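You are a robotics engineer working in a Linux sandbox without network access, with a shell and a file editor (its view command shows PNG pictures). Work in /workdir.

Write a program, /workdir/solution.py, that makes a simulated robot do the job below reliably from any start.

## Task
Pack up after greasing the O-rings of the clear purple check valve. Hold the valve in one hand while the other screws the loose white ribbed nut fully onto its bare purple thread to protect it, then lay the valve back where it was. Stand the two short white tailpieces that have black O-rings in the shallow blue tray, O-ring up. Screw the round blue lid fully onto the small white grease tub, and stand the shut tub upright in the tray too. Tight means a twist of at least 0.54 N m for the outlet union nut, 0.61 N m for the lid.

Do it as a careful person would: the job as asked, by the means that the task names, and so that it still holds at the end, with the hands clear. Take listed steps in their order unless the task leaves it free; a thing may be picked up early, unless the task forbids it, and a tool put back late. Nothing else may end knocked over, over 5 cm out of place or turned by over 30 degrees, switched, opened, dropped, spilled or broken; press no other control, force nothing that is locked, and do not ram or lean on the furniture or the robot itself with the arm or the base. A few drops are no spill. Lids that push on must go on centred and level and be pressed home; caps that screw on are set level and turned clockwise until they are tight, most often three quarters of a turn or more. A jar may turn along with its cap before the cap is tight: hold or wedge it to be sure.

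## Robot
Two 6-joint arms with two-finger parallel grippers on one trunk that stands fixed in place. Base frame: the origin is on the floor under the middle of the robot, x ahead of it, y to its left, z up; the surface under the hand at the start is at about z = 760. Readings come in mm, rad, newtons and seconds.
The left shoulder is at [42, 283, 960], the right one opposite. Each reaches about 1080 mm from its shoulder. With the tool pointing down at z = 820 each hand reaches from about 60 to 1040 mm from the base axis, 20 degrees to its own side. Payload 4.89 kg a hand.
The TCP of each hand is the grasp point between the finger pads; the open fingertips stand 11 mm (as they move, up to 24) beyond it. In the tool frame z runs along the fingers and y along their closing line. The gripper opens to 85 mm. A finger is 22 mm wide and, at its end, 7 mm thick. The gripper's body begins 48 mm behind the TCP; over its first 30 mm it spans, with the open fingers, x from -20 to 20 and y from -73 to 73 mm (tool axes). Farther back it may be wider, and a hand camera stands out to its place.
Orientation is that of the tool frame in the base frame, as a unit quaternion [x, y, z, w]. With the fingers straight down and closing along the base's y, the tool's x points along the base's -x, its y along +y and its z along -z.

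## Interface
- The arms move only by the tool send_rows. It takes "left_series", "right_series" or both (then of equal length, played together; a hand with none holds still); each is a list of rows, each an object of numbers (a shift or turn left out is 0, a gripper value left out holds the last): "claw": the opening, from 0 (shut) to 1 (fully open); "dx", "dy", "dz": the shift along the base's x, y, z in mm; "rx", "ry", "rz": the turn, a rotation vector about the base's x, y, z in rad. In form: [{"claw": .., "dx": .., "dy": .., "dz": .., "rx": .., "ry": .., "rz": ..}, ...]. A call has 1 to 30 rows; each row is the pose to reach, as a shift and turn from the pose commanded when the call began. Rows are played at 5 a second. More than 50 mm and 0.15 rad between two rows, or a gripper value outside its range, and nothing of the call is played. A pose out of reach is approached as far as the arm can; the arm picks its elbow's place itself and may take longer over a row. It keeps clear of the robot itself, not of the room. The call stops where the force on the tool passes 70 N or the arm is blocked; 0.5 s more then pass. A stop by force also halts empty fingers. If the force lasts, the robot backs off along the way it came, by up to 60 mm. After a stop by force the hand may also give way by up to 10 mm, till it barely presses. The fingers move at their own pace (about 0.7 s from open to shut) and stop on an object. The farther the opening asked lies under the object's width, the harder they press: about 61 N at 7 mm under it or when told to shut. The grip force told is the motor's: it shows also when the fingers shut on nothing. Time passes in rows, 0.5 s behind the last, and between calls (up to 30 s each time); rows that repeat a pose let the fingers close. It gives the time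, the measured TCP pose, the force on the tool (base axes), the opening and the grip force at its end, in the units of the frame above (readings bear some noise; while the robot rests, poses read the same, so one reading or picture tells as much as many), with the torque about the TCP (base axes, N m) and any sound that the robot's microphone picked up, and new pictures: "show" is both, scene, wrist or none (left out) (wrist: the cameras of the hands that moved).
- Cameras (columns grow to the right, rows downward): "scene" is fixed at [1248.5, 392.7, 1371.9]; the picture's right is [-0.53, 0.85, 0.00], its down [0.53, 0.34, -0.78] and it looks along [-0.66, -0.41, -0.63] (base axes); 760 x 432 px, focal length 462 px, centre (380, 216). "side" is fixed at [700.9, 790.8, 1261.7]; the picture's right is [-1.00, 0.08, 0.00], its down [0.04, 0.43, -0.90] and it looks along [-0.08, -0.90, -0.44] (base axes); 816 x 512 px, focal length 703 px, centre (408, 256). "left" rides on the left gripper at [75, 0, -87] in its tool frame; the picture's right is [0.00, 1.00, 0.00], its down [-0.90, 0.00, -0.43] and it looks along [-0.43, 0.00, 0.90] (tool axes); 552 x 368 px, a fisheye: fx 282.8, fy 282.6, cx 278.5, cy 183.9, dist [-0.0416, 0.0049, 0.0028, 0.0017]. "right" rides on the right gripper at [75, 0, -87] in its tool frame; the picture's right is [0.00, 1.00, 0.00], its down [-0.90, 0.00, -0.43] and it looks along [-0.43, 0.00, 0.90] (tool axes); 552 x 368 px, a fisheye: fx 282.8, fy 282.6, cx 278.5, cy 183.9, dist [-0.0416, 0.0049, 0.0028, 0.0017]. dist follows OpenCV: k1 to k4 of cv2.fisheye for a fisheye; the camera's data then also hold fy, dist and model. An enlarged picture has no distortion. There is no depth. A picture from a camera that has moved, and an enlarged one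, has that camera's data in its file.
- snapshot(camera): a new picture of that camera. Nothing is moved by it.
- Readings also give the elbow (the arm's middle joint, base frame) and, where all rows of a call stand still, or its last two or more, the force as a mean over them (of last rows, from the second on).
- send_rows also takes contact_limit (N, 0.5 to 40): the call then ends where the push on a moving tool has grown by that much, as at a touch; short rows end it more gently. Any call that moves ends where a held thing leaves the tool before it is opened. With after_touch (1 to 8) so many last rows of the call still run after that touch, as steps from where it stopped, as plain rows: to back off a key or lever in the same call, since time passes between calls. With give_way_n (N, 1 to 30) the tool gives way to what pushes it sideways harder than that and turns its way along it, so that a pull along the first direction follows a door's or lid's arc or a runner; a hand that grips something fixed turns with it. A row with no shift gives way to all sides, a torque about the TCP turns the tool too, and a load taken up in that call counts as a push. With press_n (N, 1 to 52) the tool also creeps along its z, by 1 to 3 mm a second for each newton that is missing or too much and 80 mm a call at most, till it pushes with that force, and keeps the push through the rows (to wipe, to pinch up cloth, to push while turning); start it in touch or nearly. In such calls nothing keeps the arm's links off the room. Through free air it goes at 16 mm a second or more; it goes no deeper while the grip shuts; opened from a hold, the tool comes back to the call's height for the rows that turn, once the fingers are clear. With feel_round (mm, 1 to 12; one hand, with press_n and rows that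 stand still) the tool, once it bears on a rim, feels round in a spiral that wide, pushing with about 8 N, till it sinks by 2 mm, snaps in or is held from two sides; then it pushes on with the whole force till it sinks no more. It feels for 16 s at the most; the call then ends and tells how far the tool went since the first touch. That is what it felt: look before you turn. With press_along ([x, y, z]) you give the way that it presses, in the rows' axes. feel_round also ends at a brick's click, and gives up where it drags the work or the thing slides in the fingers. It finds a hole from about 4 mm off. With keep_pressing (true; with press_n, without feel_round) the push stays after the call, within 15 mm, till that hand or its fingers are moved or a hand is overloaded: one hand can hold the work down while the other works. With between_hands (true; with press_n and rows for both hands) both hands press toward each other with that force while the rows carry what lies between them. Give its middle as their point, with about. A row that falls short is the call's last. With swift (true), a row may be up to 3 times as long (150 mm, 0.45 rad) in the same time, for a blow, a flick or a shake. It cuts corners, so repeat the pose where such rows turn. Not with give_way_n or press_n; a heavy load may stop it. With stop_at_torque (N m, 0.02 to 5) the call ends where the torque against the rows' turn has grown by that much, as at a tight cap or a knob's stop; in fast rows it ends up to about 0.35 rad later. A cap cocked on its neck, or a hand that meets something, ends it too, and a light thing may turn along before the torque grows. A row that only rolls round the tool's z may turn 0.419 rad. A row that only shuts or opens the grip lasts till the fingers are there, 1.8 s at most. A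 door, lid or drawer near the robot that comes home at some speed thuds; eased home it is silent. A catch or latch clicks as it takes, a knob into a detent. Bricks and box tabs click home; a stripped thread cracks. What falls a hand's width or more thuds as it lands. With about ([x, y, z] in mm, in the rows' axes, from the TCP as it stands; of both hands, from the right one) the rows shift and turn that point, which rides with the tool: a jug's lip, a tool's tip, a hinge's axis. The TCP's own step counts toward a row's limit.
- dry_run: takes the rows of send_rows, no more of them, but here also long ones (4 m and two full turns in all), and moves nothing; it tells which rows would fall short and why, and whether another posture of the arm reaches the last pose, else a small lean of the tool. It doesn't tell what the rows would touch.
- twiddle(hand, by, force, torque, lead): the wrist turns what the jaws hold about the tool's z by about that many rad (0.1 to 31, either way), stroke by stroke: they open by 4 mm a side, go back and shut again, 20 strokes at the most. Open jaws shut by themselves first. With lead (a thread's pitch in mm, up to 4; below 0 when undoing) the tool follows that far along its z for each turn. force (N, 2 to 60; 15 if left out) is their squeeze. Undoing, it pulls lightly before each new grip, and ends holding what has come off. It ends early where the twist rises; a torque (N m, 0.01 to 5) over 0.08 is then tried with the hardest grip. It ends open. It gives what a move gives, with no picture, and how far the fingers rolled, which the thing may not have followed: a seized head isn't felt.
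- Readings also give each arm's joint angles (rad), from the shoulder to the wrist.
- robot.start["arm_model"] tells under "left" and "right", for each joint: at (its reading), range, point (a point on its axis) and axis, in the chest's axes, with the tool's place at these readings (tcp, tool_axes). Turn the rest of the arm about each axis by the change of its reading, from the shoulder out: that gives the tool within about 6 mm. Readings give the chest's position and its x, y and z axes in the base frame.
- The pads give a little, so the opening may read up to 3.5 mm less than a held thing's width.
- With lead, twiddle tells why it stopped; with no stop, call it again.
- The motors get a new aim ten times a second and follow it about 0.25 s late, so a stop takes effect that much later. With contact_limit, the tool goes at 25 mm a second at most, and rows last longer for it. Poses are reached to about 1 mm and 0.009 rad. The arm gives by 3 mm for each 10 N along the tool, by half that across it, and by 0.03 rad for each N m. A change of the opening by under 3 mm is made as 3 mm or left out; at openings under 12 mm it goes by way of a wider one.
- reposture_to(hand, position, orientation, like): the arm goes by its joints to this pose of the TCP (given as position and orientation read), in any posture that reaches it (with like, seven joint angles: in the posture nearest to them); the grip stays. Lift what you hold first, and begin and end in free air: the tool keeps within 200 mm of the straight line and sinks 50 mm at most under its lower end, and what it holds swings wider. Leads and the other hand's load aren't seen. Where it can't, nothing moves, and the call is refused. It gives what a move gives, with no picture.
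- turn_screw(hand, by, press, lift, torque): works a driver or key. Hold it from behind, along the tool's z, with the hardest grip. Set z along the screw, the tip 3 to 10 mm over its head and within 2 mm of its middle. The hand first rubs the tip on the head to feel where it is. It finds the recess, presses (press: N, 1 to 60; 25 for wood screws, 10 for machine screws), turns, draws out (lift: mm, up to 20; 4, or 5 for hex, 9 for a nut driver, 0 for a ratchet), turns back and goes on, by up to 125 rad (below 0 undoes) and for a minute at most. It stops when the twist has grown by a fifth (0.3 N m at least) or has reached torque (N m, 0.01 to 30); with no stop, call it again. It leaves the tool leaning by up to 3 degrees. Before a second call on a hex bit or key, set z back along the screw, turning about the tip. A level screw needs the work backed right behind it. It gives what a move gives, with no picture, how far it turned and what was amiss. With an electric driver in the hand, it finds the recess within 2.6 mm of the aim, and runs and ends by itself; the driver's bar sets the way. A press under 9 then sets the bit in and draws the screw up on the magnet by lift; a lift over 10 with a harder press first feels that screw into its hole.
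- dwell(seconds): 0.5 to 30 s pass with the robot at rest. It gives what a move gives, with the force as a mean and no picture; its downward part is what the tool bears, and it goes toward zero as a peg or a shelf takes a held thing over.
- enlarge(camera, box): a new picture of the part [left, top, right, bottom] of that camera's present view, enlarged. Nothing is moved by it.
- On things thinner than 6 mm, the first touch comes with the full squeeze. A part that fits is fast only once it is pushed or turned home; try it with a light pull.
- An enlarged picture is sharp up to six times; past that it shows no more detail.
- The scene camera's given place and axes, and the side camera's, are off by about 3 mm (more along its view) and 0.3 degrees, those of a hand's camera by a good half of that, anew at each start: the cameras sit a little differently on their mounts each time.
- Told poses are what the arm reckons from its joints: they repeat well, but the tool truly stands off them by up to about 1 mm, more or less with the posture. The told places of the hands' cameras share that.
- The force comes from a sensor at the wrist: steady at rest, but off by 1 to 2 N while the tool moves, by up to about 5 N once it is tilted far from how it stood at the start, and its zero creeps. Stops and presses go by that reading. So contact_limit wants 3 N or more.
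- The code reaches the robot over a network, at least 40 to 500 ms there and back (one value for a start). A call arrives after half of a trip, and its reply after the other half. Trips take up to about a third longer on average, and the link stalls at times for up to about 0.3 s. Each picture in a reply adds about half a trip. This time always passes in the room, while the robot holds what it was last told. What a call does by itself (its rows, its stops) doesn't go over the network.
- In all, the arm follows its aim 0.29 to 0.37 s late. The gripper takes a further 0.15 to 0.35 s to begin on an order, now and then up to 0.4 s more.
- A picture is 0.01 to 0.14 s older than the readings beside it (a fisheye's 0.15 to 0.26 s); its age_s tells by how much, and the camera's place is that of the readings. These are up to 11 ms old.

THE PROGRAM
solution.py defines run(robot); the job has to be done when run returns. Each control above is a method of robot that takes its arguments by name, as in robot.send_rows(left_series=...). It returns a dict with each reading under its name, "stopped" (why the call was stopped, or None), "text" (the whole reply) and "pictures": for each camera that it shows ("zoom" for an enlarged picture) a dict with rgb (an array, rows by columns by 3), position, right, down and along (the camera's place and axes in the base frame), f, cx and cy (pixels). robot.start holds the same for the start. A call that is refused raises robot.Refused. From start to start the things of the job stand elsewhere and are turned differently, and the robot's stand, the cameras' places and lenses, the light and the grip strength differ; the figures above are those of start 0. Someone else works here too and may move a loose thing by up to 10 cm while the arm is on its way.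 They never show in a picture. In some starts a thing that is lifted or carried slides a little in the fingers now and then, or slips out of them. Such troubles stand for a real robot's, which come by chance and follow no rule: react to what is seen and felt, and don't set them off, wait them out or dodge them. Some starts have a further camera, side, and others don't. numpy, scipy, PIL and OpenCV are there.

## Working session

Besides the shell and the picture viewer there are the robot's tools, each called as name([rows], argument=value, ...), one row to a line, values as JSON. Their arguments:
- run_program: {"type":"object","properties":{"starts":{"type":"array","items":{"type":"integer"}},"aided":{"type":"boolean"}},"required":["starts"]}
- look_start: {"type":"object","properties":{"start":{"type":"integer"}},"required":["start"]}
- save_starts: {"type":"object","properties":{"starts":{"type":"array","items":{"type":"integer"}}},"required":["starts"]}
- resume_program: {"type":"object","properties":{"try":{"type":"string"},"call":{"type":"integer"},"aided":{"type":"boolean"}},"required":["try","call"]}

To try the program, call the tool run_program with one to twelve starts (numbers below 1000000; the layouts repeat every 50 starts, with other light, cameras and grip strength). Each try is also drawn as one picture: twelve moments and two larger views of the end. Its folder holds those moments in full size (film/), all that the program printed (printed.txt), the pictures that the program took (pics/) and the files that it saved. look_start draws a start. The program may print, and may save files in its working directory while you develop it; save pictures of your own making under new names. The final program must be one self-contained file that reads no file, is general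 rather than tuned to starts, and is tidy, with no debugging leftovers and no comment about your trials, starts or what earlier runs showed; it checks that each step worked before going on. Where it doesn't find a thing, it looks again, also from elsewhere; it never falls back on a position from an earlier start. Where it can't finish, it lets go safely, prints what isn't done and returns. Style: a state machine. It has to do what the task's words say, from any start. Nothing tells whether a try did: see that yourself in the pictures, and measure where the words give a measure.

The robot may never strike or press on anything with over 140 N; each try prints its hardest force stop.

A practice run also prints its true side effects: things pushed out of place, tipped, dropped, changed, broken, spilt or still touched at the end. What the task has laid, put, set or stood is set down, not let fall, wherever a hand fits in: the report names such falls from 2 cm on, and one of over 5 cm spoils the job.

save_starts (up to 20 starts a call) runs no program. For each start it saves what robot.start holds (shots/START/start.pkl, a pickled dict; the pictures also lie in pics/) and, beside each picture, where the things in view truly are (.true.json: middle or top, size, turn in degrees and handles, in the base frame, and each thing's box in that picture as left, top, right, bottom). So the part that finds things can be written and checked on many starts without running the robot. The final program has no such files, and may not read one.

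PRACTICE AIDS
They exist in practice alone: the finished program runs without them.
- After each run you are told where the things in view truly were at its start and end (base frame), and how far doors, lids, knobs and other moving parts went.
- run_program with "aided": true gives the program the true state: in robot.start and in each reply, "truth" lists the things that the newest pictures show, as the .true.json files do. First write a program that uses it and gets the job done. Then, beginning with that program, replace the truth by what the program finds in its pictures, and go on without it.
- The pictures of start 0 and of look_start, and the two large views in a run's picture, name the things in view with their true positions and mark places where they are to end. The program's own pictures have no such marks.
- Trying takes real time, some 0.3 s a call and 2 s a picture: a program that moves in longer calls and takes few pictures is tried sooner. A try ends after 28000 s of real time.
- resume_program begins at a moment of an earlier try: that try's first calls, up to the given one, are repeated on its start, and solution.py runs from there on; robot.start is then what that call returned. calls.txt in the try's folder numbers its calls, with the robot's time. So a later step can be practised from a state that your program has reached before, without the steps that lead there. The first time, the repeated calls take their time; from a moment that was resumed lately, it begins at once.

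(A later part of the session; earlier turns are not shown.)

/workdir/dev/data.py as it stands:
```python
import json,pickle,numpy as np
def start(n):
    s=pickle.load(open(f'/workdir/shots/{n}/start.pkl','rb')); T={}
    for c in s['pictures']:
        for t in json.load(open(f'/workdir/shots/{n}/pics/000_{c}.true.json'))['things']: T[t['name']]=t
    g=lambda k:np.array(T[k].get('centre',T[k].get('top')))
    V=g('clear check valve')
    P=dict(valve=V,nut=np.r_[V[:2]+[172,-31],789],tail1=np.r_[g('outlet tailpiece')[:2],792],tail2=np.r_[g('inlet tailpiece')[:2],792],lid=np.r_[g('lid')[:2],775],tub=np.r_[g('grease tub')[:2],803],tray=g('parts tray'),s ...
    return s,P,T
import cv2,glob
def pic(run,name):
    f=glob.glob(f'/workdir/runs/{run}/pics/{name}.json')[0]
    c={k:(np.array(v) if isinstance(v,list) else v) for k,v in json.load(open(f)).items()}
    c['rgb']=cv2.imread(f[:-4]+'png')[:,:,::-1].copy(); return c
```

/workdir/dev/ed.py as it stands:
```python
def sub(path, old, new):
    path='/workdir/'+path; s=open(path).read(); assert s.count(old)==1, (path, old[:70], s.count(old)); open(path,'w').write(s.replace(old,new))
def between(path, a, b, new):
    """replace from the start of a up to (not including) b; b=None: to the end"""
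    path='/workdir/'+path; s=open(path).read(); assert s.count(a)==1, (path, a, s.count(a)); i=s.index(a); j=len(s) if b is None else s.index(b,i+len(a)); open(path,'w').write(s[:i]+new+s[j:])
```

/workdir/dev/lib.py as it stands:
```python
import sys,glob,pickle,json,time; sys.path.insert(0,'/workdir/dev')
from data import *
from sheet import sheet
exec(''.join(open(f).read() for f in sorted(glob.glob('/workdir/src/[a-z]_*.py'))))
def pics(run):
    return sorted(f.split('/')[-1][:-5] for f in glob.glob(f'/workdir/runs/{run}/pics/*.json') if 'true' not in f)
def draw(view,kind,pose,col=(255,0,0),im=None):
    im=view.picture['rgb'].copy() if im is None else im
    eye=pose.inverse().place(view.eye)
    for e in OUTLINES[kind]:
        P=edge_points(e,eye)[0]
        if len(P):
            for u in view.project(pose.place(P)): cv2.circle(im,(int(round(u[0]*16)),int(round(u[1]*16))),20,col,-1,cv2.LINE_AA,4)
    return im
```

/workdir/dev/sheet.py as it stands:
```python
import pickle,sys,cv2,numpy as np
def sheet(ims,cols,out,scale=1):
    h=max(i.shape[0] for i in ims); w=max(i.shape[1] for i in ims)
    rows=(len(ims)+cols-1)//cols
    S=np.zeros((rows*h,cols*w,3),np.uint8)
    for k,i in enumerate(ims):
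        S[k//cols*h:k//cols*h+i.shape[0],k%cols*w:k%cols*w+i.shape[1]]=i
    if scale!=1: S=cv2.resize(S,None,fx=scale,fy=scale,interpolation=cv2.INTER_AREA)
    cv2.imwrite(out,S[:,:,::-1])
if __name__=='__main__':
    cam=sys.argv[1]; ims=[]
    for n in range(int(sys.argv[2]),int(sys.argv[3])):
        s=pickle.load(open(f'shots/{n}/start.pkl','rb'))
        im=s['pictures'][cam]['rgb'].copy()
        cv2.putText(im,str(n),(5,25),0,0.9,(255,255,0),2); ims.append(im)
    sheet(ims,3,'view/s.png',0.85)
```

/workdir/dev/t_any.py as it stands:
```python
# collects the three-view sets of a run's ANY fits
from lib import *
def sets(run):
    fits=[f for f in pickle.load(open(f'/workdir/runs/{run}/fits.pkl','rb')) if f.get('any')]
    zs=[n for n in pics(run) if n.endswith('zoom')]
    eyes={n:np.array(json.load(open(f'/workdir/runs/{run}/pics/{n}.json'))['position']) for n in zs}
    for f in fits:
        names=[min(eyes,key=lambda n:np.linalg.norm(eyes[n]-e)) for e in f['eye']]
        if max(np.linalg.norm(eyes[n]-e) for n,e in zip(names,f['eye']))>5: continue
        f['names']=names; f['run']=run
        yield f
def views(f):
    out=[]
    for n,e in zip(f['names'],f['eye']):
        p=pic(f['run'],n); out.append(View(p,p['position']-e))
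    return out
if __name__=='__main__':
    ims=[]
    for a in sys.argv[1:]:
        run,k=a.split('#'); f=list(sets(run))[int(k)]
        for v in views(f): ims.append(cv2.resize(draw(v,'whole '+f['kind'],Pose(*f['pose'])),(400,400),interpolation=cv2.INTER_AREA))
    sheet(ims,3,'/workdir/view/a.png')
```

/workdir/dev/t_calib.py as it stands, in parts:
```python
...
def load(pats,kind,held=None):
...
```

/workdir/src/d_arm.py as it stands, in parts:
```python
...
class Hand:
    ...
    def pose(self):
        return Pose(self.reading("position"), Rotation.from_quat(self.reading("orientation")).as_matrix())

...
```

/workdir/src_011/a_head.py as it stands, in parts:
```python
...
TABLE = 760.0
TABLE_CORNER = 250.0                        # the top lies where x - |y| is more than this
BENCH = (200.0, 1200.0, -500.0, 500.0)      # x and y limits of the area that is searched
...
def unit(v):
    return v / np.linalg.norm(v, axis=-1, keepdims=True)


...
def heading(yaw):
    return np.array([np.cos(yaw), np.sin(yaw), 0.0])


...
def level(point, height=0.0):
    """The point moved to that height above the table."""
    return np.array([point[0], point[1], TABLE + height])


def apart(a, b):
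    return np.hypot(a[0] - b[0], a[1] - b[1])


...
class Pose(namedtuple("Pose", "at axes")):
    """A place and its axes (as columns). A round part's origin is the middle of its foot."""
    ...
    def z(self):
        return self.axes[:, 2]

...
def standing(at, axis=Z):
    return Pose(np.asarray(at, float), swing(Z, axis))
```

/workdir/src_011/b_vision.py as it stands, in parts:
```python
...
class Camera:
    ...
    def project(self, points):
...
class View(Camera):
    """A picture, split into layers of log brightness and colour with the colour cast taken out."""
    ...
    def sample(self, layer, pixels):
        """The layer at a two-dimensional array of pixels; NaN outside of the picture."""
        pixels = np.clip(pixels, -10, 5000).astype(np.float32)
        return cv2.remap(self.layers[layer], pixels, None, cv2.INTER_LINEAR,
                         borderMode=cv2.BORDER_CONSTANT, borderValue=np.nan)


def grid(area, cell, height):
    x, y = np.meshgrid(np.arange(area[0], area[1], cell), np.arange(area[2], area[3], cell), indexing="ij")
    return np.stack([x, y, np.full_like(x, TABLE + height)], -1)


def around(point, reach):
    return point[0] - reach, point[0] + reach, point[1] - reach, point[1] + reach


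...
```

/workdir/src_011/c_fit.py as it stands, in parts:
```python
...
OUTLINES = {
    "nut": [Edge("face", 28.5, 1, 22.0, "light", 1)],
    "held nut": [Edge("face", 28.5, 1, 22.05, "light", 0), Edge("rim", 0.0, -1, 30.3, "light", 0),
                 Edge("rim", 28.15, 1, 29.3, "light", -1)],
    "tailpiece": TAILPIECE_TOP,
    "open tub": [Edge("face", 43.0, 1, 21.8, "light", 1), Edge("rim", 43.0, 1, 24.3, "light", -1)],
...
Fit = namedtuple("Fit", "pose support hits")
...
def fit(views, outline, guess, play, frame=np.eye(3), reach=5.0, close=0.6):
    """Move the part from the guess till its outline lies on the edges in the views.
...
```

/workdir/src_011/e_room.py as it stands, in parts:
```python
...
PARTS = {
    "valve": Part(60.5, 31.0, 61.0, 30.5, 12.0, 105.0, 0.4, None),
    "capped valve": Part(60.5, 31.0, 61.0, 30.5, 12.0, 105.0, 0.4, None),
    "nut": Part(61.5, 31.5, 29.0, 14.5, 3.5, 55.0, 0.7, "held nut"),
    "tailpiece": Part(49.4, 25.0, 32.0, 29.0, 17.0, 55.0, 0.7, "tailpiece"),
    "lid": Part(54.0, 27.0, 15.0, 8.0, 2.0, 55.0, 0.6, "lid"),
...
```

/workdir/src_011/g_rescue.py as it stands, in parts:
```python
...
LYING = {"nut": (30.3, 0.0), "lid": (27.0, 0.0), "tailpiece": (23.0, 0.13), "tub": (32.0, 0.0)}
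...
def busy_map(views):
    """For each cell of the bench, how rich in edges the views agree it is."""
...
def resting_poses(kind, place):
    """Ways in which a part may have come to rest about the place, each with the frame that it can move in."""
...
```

View /workdir/view/a.png

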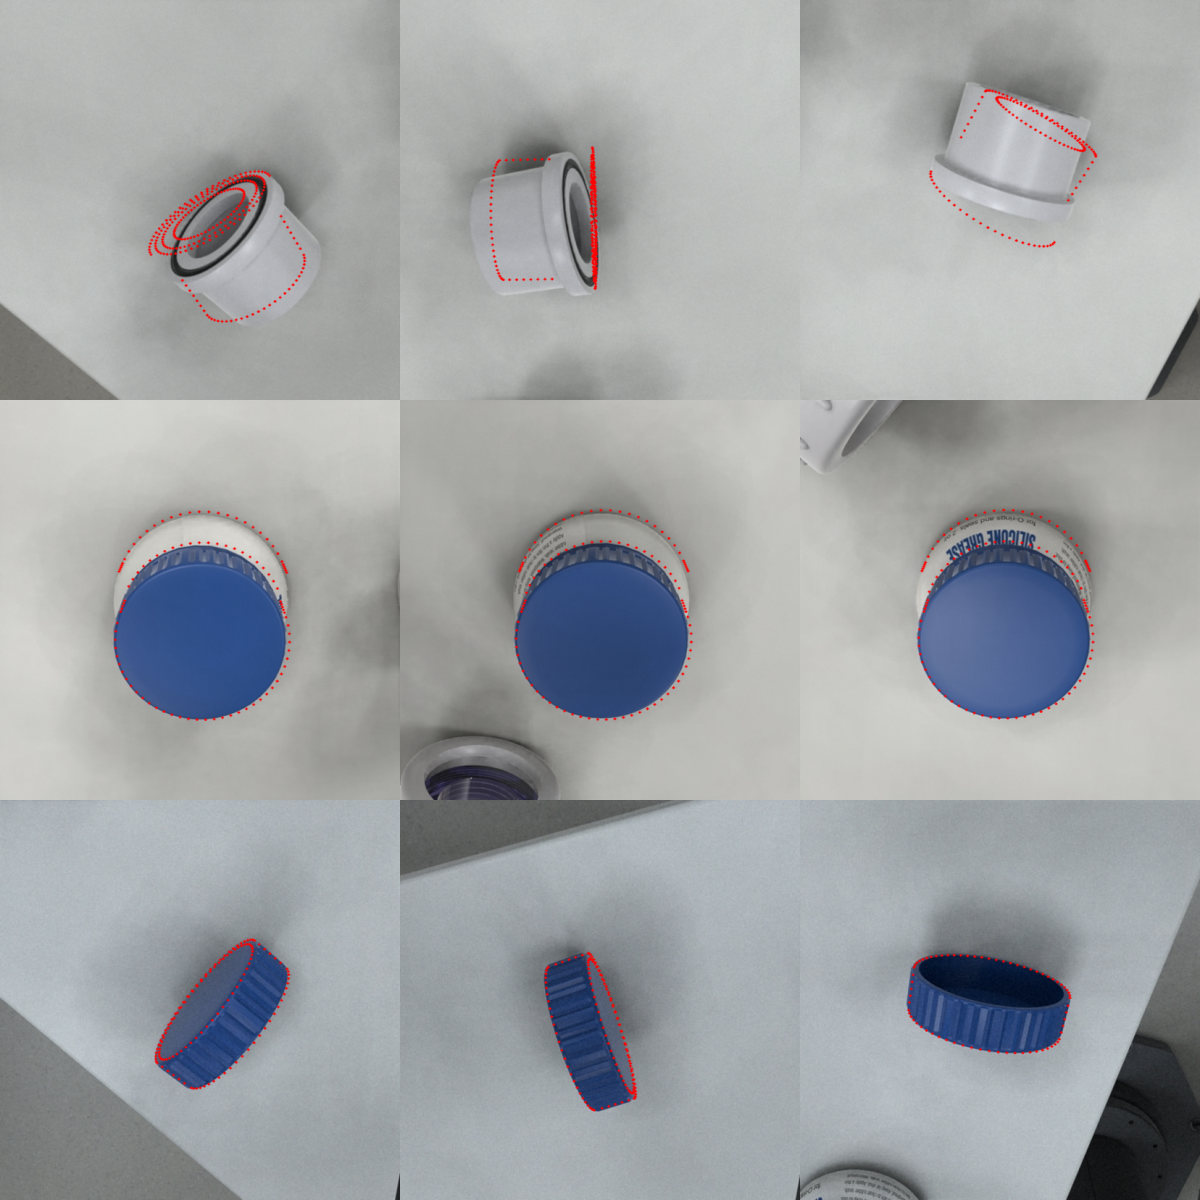

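```bash
cd /workdir/dev; cat > t_busy.py <<'E'
from lib import *
import re
def tours(run):
    ns=[n for n in pics(run) if not n.startswith('000') and not n.endswith('zoom')]
    out=[]
    for i,n in enumerate(ns):
        seq=[m.split('_')[1] for m in ns[i:i+6]]
        if seq==['scene','side','left','left','right','right']: out.append([View(pic(run,m)) for m in ns[i:i+6]])
    return out
TR={'013_start51':(544,-139),'013_start102':(588,-230),'013_start153':(473,-191),'013_start255':(400,6),'013_start306':(528,-97),'013_start357':(507,-115)}
if __name__=='__main__':
    ims=[]
    for run,xy in TR.items():
        T=tours(run)
        p,b0=busy_map(T[0]); p,b1=busy_map(T[1])
        for m in (b1,b1-cv2.dilate(b0.astype(np.float32),np.ones((3,3),np.uint8))):
            im=cv2.applyColorMap(np.clip(m/0.03*255,0,255).astype(np.uint8),cv2.COLORMAP_VIRIDIS)[:,:,::-1].copy()
            cv2.circle(im,(int((xy[1]+500)/4),int((xy[0]-200)/4)),12,(255,0,0),1); ims.append(im)
    sheet(ims,4,'/workdir/view/a.png')
E
python t_busy.py
```

```text
(no output)
```

View /workdir/view/a.png

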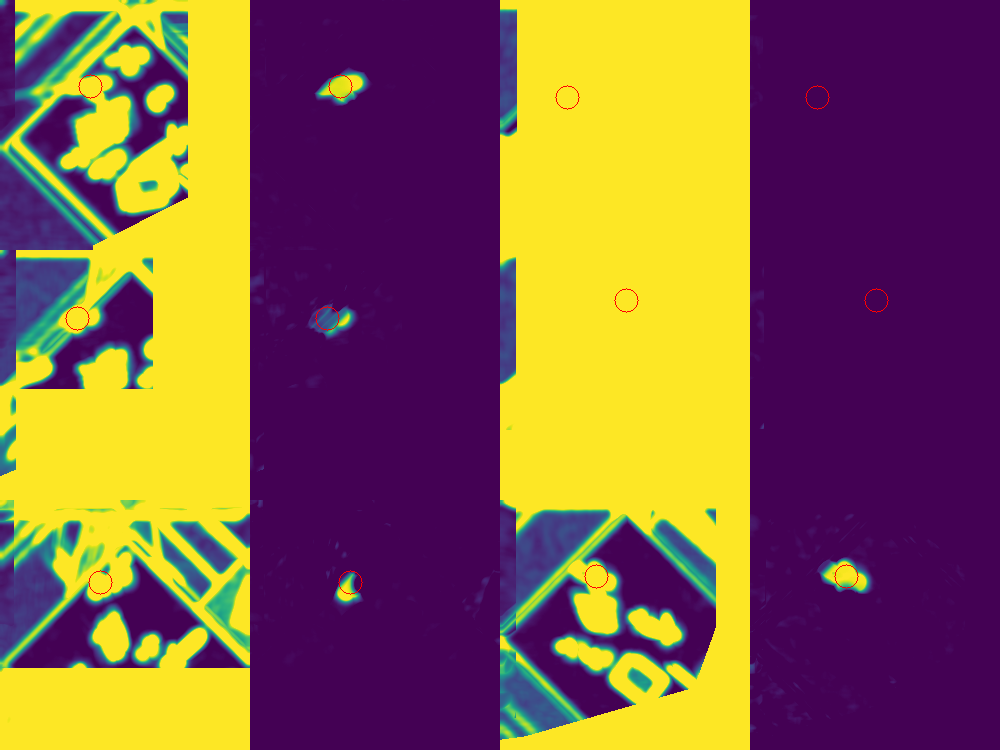

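```bash
cd /workdir/dev; python - <<'E'
from ed import *
between('src/g_rescue.py','def busy_map','def resting_poses','''def busy_map(views):
    """For each cell of the bench, how rich in edges the views agree it is."""
    points = grid(BENCH, 4.0, 20.0)
    maps = []
    for view in views:
        edges = sum(np.hypot(*np.gradient(view.layers[layer])) for layer in ("light", "blue"))
        view.layers["busy"] = cv2.GaussianBlur(np.minimum(edges, 0.08), (0, 0), 2.0)
        plane = view.sample("busy", view.project(points))
        maps.append(cv2.blur(np.nan_to_num(plane - np.nanpercentile(plane, 25), nan=0.08), (7, 7)))
    return points, np.sort(maps, axis=0)[1]


''')
E
cat > /tmp/x.py <<'E'
import sys; sys.path.insert(0,'/workdir/dev')
from t_busy import *
ims=[]
for run,xy in TR.items():
    T=tours(run); p,b0=busy_map(T[0]); b0=cv2.dilate(b0.astype(np.float32),np.ones((3,3),np.uint8))
    for k,t in enumerate(T[1:3]):
        p,b1=busy_map(t); news=(b1-b0)*(p[...,0]-np.abs(p[...,1])>TABLE_CORNER)
        news=cv2.GaussianBlur(news.astype(np.float32),(0,0),4.0)
        peaks=(news==cv2.dilate(news,np.ones((11,11),np.uint8)))&(news>0.002)
        print(run,k,xy,sorted([(round(float(news[i,j]),3),p[i,j,:2].tolist()) for i,j in zip(*np.nonzero(peaks))],reverse=True)[:4])
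        if k==0:
          for m in (b1,news):
            im=cv2.applyColorMap(np.clip(m/0.05*255,0,255).astype(np.uint8),cv2.COLORMAP_VIRIDIS)[:,:,::-1].copy()
            cv2.circle(im,(int((xy[1]+500)/4),int((xy[0]-200)/4)),12,(255,0,0),1); ims.append(im)
sheet(ims,4,'/workdir/view/a.png')
E
python /tmp/x.py
```

```text
013_start51 0 (544, -139) [(0.036, [536.0, -132.0]), (0.003, [1196.0, 68.0])]
013_start51 1 (544, -139) [(0.045, [1196.0, 188.0]), (0.033, [532.0, -136.0]), (0.025, [1156.0, 100.0]), (0.022, [1000.0, 32.0])]
013_start102 0 (588, -230) [(0.033, [588.0, -236.0]), (0.003, [1088.0, -500.0]), (0.003, [1072.0, 320.0]), (0.002, [1196.0, -460.0])]
013_start102 1 (588, -230) [(0.036, [1196.0, 200.0]), (0.031, [1144.0, 140.0]), (0.03, [1124.0, 32.0]), (0.029, [588.0, -232.0])]
013_start153 0 (473, -191) [(0.033, [484.0, -188.0]), (0.002, [1092.0, -500.0])]
013_start255 0 (400, 6) [(0.038, [408.0, 0.0]), (0.006, [1068.0, -500.0]), (0.005, [1196.0, -456.0]), (0.005, [1092.0, 496.0])]
013_start306 0 (528, -97) [(0.041, [524.0, -100.0]), (0.007, [1196.0, -460.0]), (0.004, [1196.0, 408.0])]
013_start306 1 (528, -97) [(0.04, [556.0, -128.0]), (0.004, [1196.0, 412.0]), (0.003, [1184.0, -304.0]), (0.003, [1116.0, -304.0])]
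013_start357 0 (507, -115) [(0.039, [504.0, -108.0]), (0.008, [1196.0, -24.0]), (0.006, [1196.0, 388.0]), (0.005, [1196.0, -216.0])]
013_start357 1 (507, -115) [(0.041, [504.0, -108.0]), (0.035, [1196.0, 192.0]), (0.031, [1136.0, 44.0]), (0.017, [1040.0, 312.0])]
```

View /workdir/view/a.png

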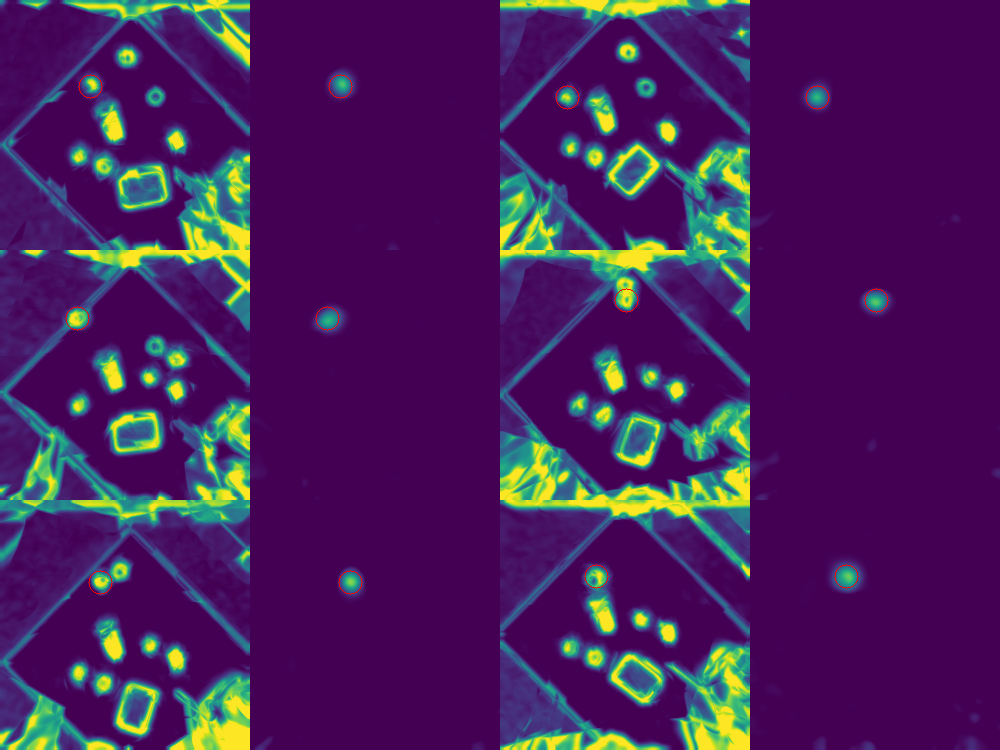

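```bash
cd /workdir/dev; python - <<'E'
from ed import *
between('src/g_rescue.py','def resting_poses','class Rescue','''def resting_poses(kind, place, yaws):
    """Ways in which a part may have come to rest about the place, each with the play that it has."""
    height, (lying, slope) = PARTS[kind].height, LYING[kind]
    for shift in grid(around(place + 5.0, 15.0), 10.0, place[2] - TABLE).reshape(-1, 3):
        yield standing(shift), [8, 8, 2, 0, 0, 0]
        yield standing(shift + height * Z, -Z), [8, 8, 2, 0, 0, 0]
        for yaw in yaws:
            axis = unit(heading(yaw) + slope * Z)
            yield standing(shift + lying * Z - height / 2 * axis, axis), [8, 8, 2, 0.03, 0.03, 0.25]


def measure_any_way(views, kind, place, yaws):
    """Fit a part that stands, is upside down, or lies with its top toward one of the yaws.

    The best rough fits are refined in each view by itself, which takes up that view's camera error.
    """
    outline, fits = "whole " + kind, []
    rough = [fit(views, outline, pose, play, reach=9.0, close=1.5) for pose, play in resting_poses(kind, place, yaws)]
    for start in sorted(rough, key=lambda found: -found.hits * found.support)[:12]:
        poses, supports, hits = zip(*(fit([view], outline, start.pose, [2, 2, 2, 0, 0, 0], reach=3.0) for view in views))
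        fits.append(Fit(Pose(np.mean([pose.at for pose in poses], axis=0), start.pose.axes), np.mean(supports), sum(hits)))
    return max(fits, key=lambda found: found.hits * found.support)


''')
E
cat > t_any2.py <<'E'
from t_any import *
ims=[]; rng=np.random.default_rng(1)
for a in sys.argv[1:]:
    run,k=a.split('#'); f=list(sets('013_start'+run if '_' not in run else run))[int(k)]; V=views(f); kind=f['kind']
    names={'nut':['outlet union nut'],'lid':['lid'],'tub':['grease tub'],'tailpiece':['inlet tailpiece','outlet tailpiece']}[kind]
    t=min((f['truth'][n] for n in names if n in f['truth']),key=lambda t:apart(t['centre'],f['place']))
    place=f['place'] if apart(t['centre'],f['place'])<14 or apart(t['centre'],f['place'])>40 else level(np.array(t['centre'])+9*heading(rng.uniform(0,6.3)))
    t0=time.process_time(); r=measure_any_way(V,kind,place,np.radians(np.arange(0,360,30)))
    print(a,kind,r.pose.place(PARTS[kind].height/2*Z).round(1),r.pose.z.round(2),round(r.support,2),r.hits,'TRUE',t['centre'],t['tilt'],'cpu',round(time.process_time()-t0))
    for v in V: ims.append(cv2.resize(draw(v,'whole '+kind,r.pose),(260,260),interpolation=cv2.INTER_AREA))
sheet(ims,6,'/workdir/view/a.png')
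E
python t_any2.py 51#3 51#1 153#0 153#1 153#2 255#0 255#1 255#2 306#1 306#3 357#0 357#2
```

```text
51#3 tailpiece [ 543.4 -139.6  785.1] [-0.7   0.7   0.13] 0.83 549 TRUE [544.0, -139.0, 783.0] 82 cpu 11
51#1 tailpiece [ 543.4 -139.6  785.1] [-0.7   0.7   0.13] 0.82 551 TRUE [544.0, -139.0, 783.0] 82 cpu 9
153#0 nut [ 472.3 -191.   778.6] [0. 0. 1.] 0.64 269 TRUE [473.0, -191.0, 774.0] 180 cpu 6
153#1 nut [ 554.  -157.1  793.4] [ 0.74 -0.67 -0.  ] 0.87 367 TRUE [555.0, -157.0, 792.0] 90 cpu 7
153#2 nut [ 560.6 -162.1  775.7] [0. 0. 1.] 0.97 408 TRUE [562.0, -162.0, 774.0] 0 cpu 8Traceback (most recent call last):
  File "/workdir/dev/t_any2.py", line 4, in <module>
    run,k=a.split('#'); f=list(sets('013_start'+run if '_' not in run else run))[int(k)]; V=views(f); kind=f['kind']
                          ~~~~~~~~~~~~~~~~~~~~~~~~~~~~~~~~~~~~~~~~~~~~~~~~~~~~~~^^^^^^^^
IndexError: list index out of range
```

View /workdir/view/a.png

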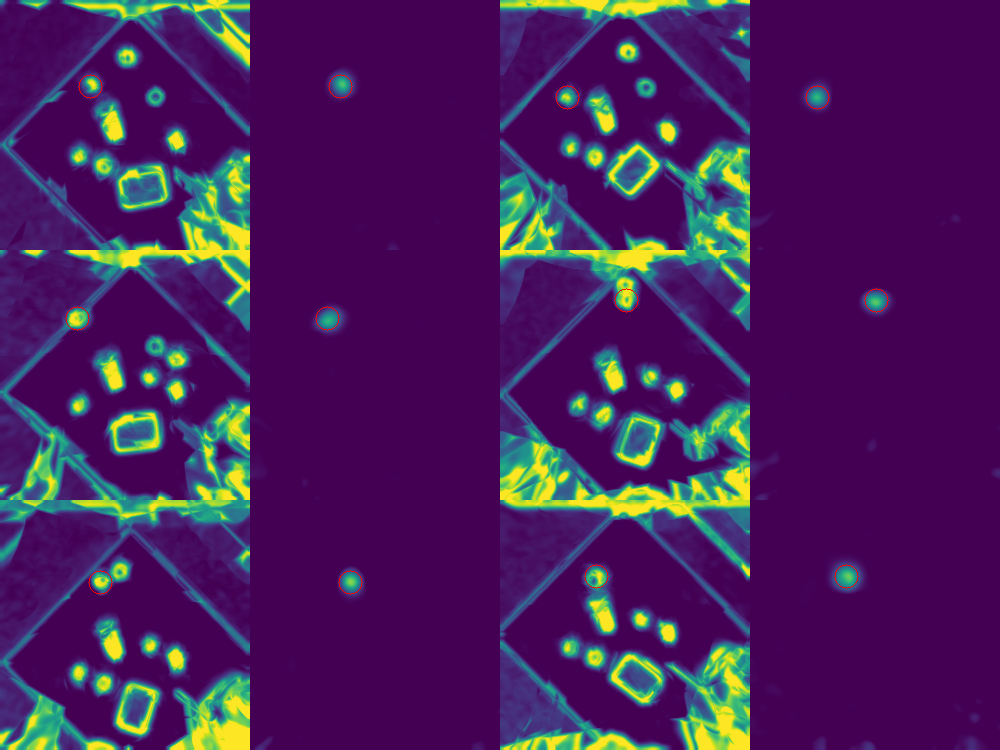

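```bash
cd /workdir/dev; python - <<'E'
from t_any import *
run='013_start255'
fits=[f for f in pickle.load(open(f'/workdir/runs/{run}/fits.pkl','rb')) if f.get('any')]
zs=[n for n in pics(run) if n.endswith('zoom')]
eyes={n:np.array(json.load(open(f'/workdir/runs/{run}/pics/{n}.json'))['position']) for n in zs}
for f in fits: print([(lambda n:(n,(eyes[n]-e).round(1)))(min(eyes,key=lambda n:np.linalg.norm(eyes[n]-e))) for e in f['eye']])
E
grep MEASURE ../runs/013_start255/log.txt | cut -c1-200; sed -i 's/>5: continue/>9: continue/' t_any.py; python t_any.py 013_start153#0 013_start153#2
```

```text
[('051_zoom', array([-3.6, -0.6, -3.7])), ('053_zoom', array([ 2.3, -2.8, -3.7])), ('056_zoom', array([ 1.3,  3.5, -3.7]))]
[('075_zoom', array([-3.5, -1. , -3.7])), ('077_zoom', array([ 2.6, -2.6, -3.7])), ('080_zoom', array([ 0.9,  3.6, -3.7]))]
[('098_zoom', array([-3.5, -1.1, -3.7])), ('100_zoom', array([ 2.7, -2.5, -3.7])), ('102_zoom', array([ 0.8,  3.6, -3.7]))]
   MEASURE lid guess [592.0, 122.0, 760.0] -> [586.81, 118.47, 753.94] z [0.0, 0.0, 1.0] yaw 0.0 support 0.96 TRUE [587.0, 120.0, 767.0] yaw 45.0 tilt 0
   MEASURE lid guess [586.8, 118.5, 760.0] -> [587.29, 118.56, 758.61] z [0.0, 0.0, 1.0] yaw 0.0 support 0.91 TRUE [587.0, 120.0, 767.0] yaw 45.0 tilt 0
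```

View /workdir/view/a.png

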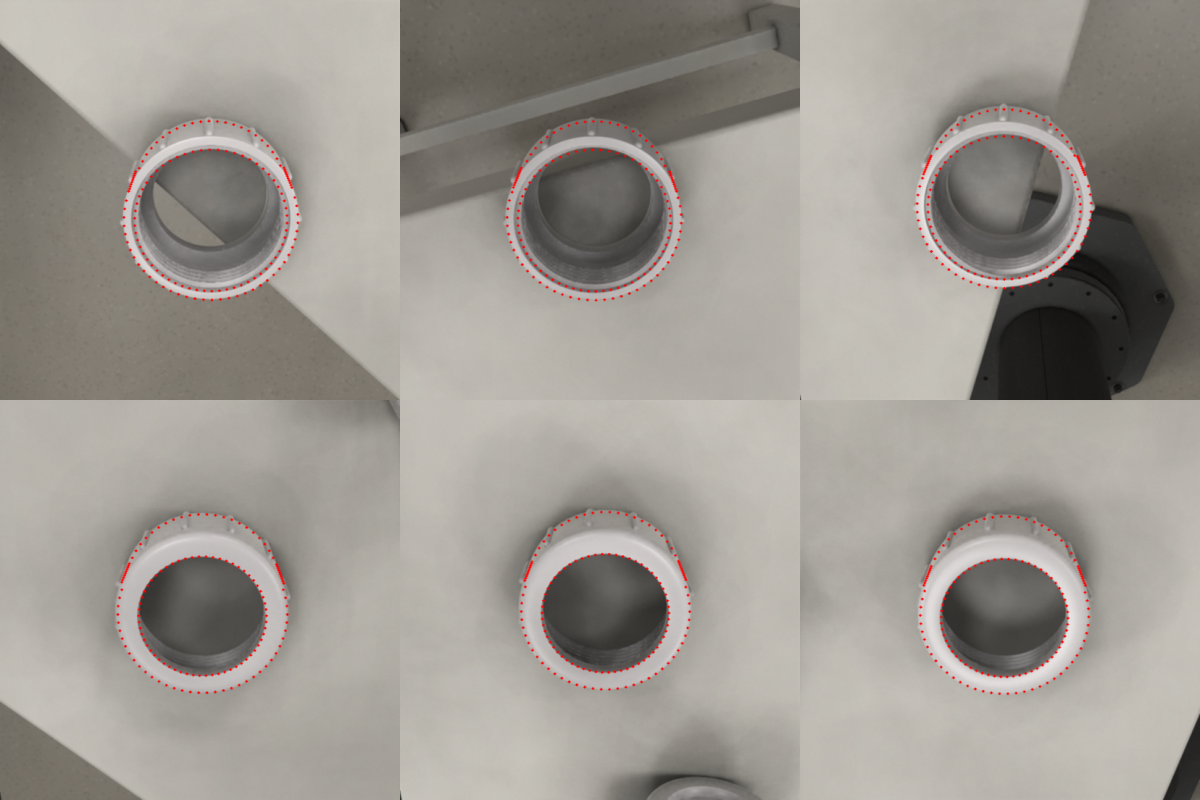

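```bash
cd /workdir/dev; cat > t_scan.py <<'E'
# t_scan.py RUN#k zsign|lying edgeindex field v1,v2.. [sign]
from t_any import *
run,k=sys.argv[1].split('#'); f=list(sets('013_start'+run if '_' not in run else run))[int(k)]; V=views(f); o='whole '+f['kind']; i=int(sys.argv[2]); base=list(OUTLINES[o])
for sign in (0,1,-1):
  row=[]
  for val in map(float,sys.argv[4].split(',')):
    OUTLINES[o]=base[:i]+[base[i]._replace(**{sys.argv[3]:val},sign=sign)]+base[i+1:]
    r=[fit([v],o,Pose(*f['pose']),[2,2,2,0,0,0],reach=3.0) for v in V]
    row.append(f"{val}:{np.mean([x.support for x in r]):.2f}")
  print(sign,*row)
E
python t_scan.py 153#0 1 radius 25.5,26,26.5,27,27.5,28; python t_scan.py 153#0 3 radius 29.4,29.7,30,30.3,30.6;  python t_scan.py 153#1 1 radius 25.5,26,26.5,27,27.5,28; echo lid; python t_scan.py 306#0 3 radius 24,24.5,25,25.5,26;  python t_scan.py 255#0 3 radius 24,24.5,25,25.5,26; echo tail;  python t_any2.py 255#0 255#1 255#2 306#1 306#3 357#0 357#2
```

```text
0 25.5:0.76 26.0:0.70 26.5:0.69 27.0:0.81 27.5:0.75 28.0:0.55
1 25.5:0.66 26.0:0.60 26.5:0.70 27.0:0.81 27.5:0.75 28.0:0.55
-1 25.5:0.65 26.0:0.72 26.5:0.66 27.0:0.54 27.5:0.45 28.0:0.46
0 29.4:0.80 29.7:0.76 30.0:0.63 30.3:0.59 30.6:0.70
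1 29.4:0.55 29.7:0.55 30.0:0.55 30.3:0.56 30.6:0.57
-1 29.4:0.80 29.7:0.77 30.0:0.63 30.3:0.61 30.6:0.69
0 25.5:0.81 26.0:0.82 26.5:0.85 27.0:0.87 27.5:0.89 28.0:0.87
1 25.5:0.77 26.0:0.81 26.5:0.83 27.0:0.82 27.5:0.83 28.0:0.80
-1 25.5:0.71 26.0:0.71 26.5:0.71 27.0:0.70 27.5:0.70 28.0:0.72
lid
0 24.0:0.51 24.5:0.92 25.0:0.97 25.5:0.89 26.0:0.55
1 24.0:0.50 24.5:0.92 25.0:0.97 25.5:0.91 26.0:0.54
-1 24.0:0.73 24.5:0.55 25.0:0.46 25.5:0.50 26.0:0.65
0 24.0:0.50 24.5:0.94 25.0:0.96 25.5:0.92 26.0:0.57
1 24.0:0.50 24.5:0.94 25.0:0.96 25.5:0.92 26.0:0.57
-1 24.0:0.61 24.5:0.55 25.0:0.49 25.5:0.49 26.0:0.54
tail
255#0 lid [401.7   6.1 766.2] [ 0.  0. -1.] 0.96 376 TRUE [400.0, 6.0, 767.0] 180 cpu 7
255#1 lid [476.8  33.3 785.1] [ 0.91 -0.4   0.  ] 0.91 246 TRUE [475.0, 32.0, 787.0] 90 cpu 6
255#2 lid [491.7  28.6 765.7] [0. 0. 1.] 0.95 200 TRUE [490.0, 28.0, 767.0] 0 cpu 7
306#1 lid [ 559.4 -131.3  782.5] [ 0.77 -0.64 -0.01] 0.87 286 TRUE [558.0, -131.0, 787.0] 90 cpu 5
306#3 lid [ 557.3 -123.6  763.9] [ 0.  0. -1.] 0.95 372 TRUE [557.0, -124.0, 767.0] 180 cpu 5
357#0 tub [ 507.  -113.9  785.4] [0. 0. 1.] 0.97 297 TRUE [507.0, -115.0, 781.0] 0 cpu 6
357#2 tub [ 870.8 -511.7  793.4] [ 0.7   0.71 -0.01] 0.09 32 TRUE [507.0, -115.0, 781.0] 0 cpu 6
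```

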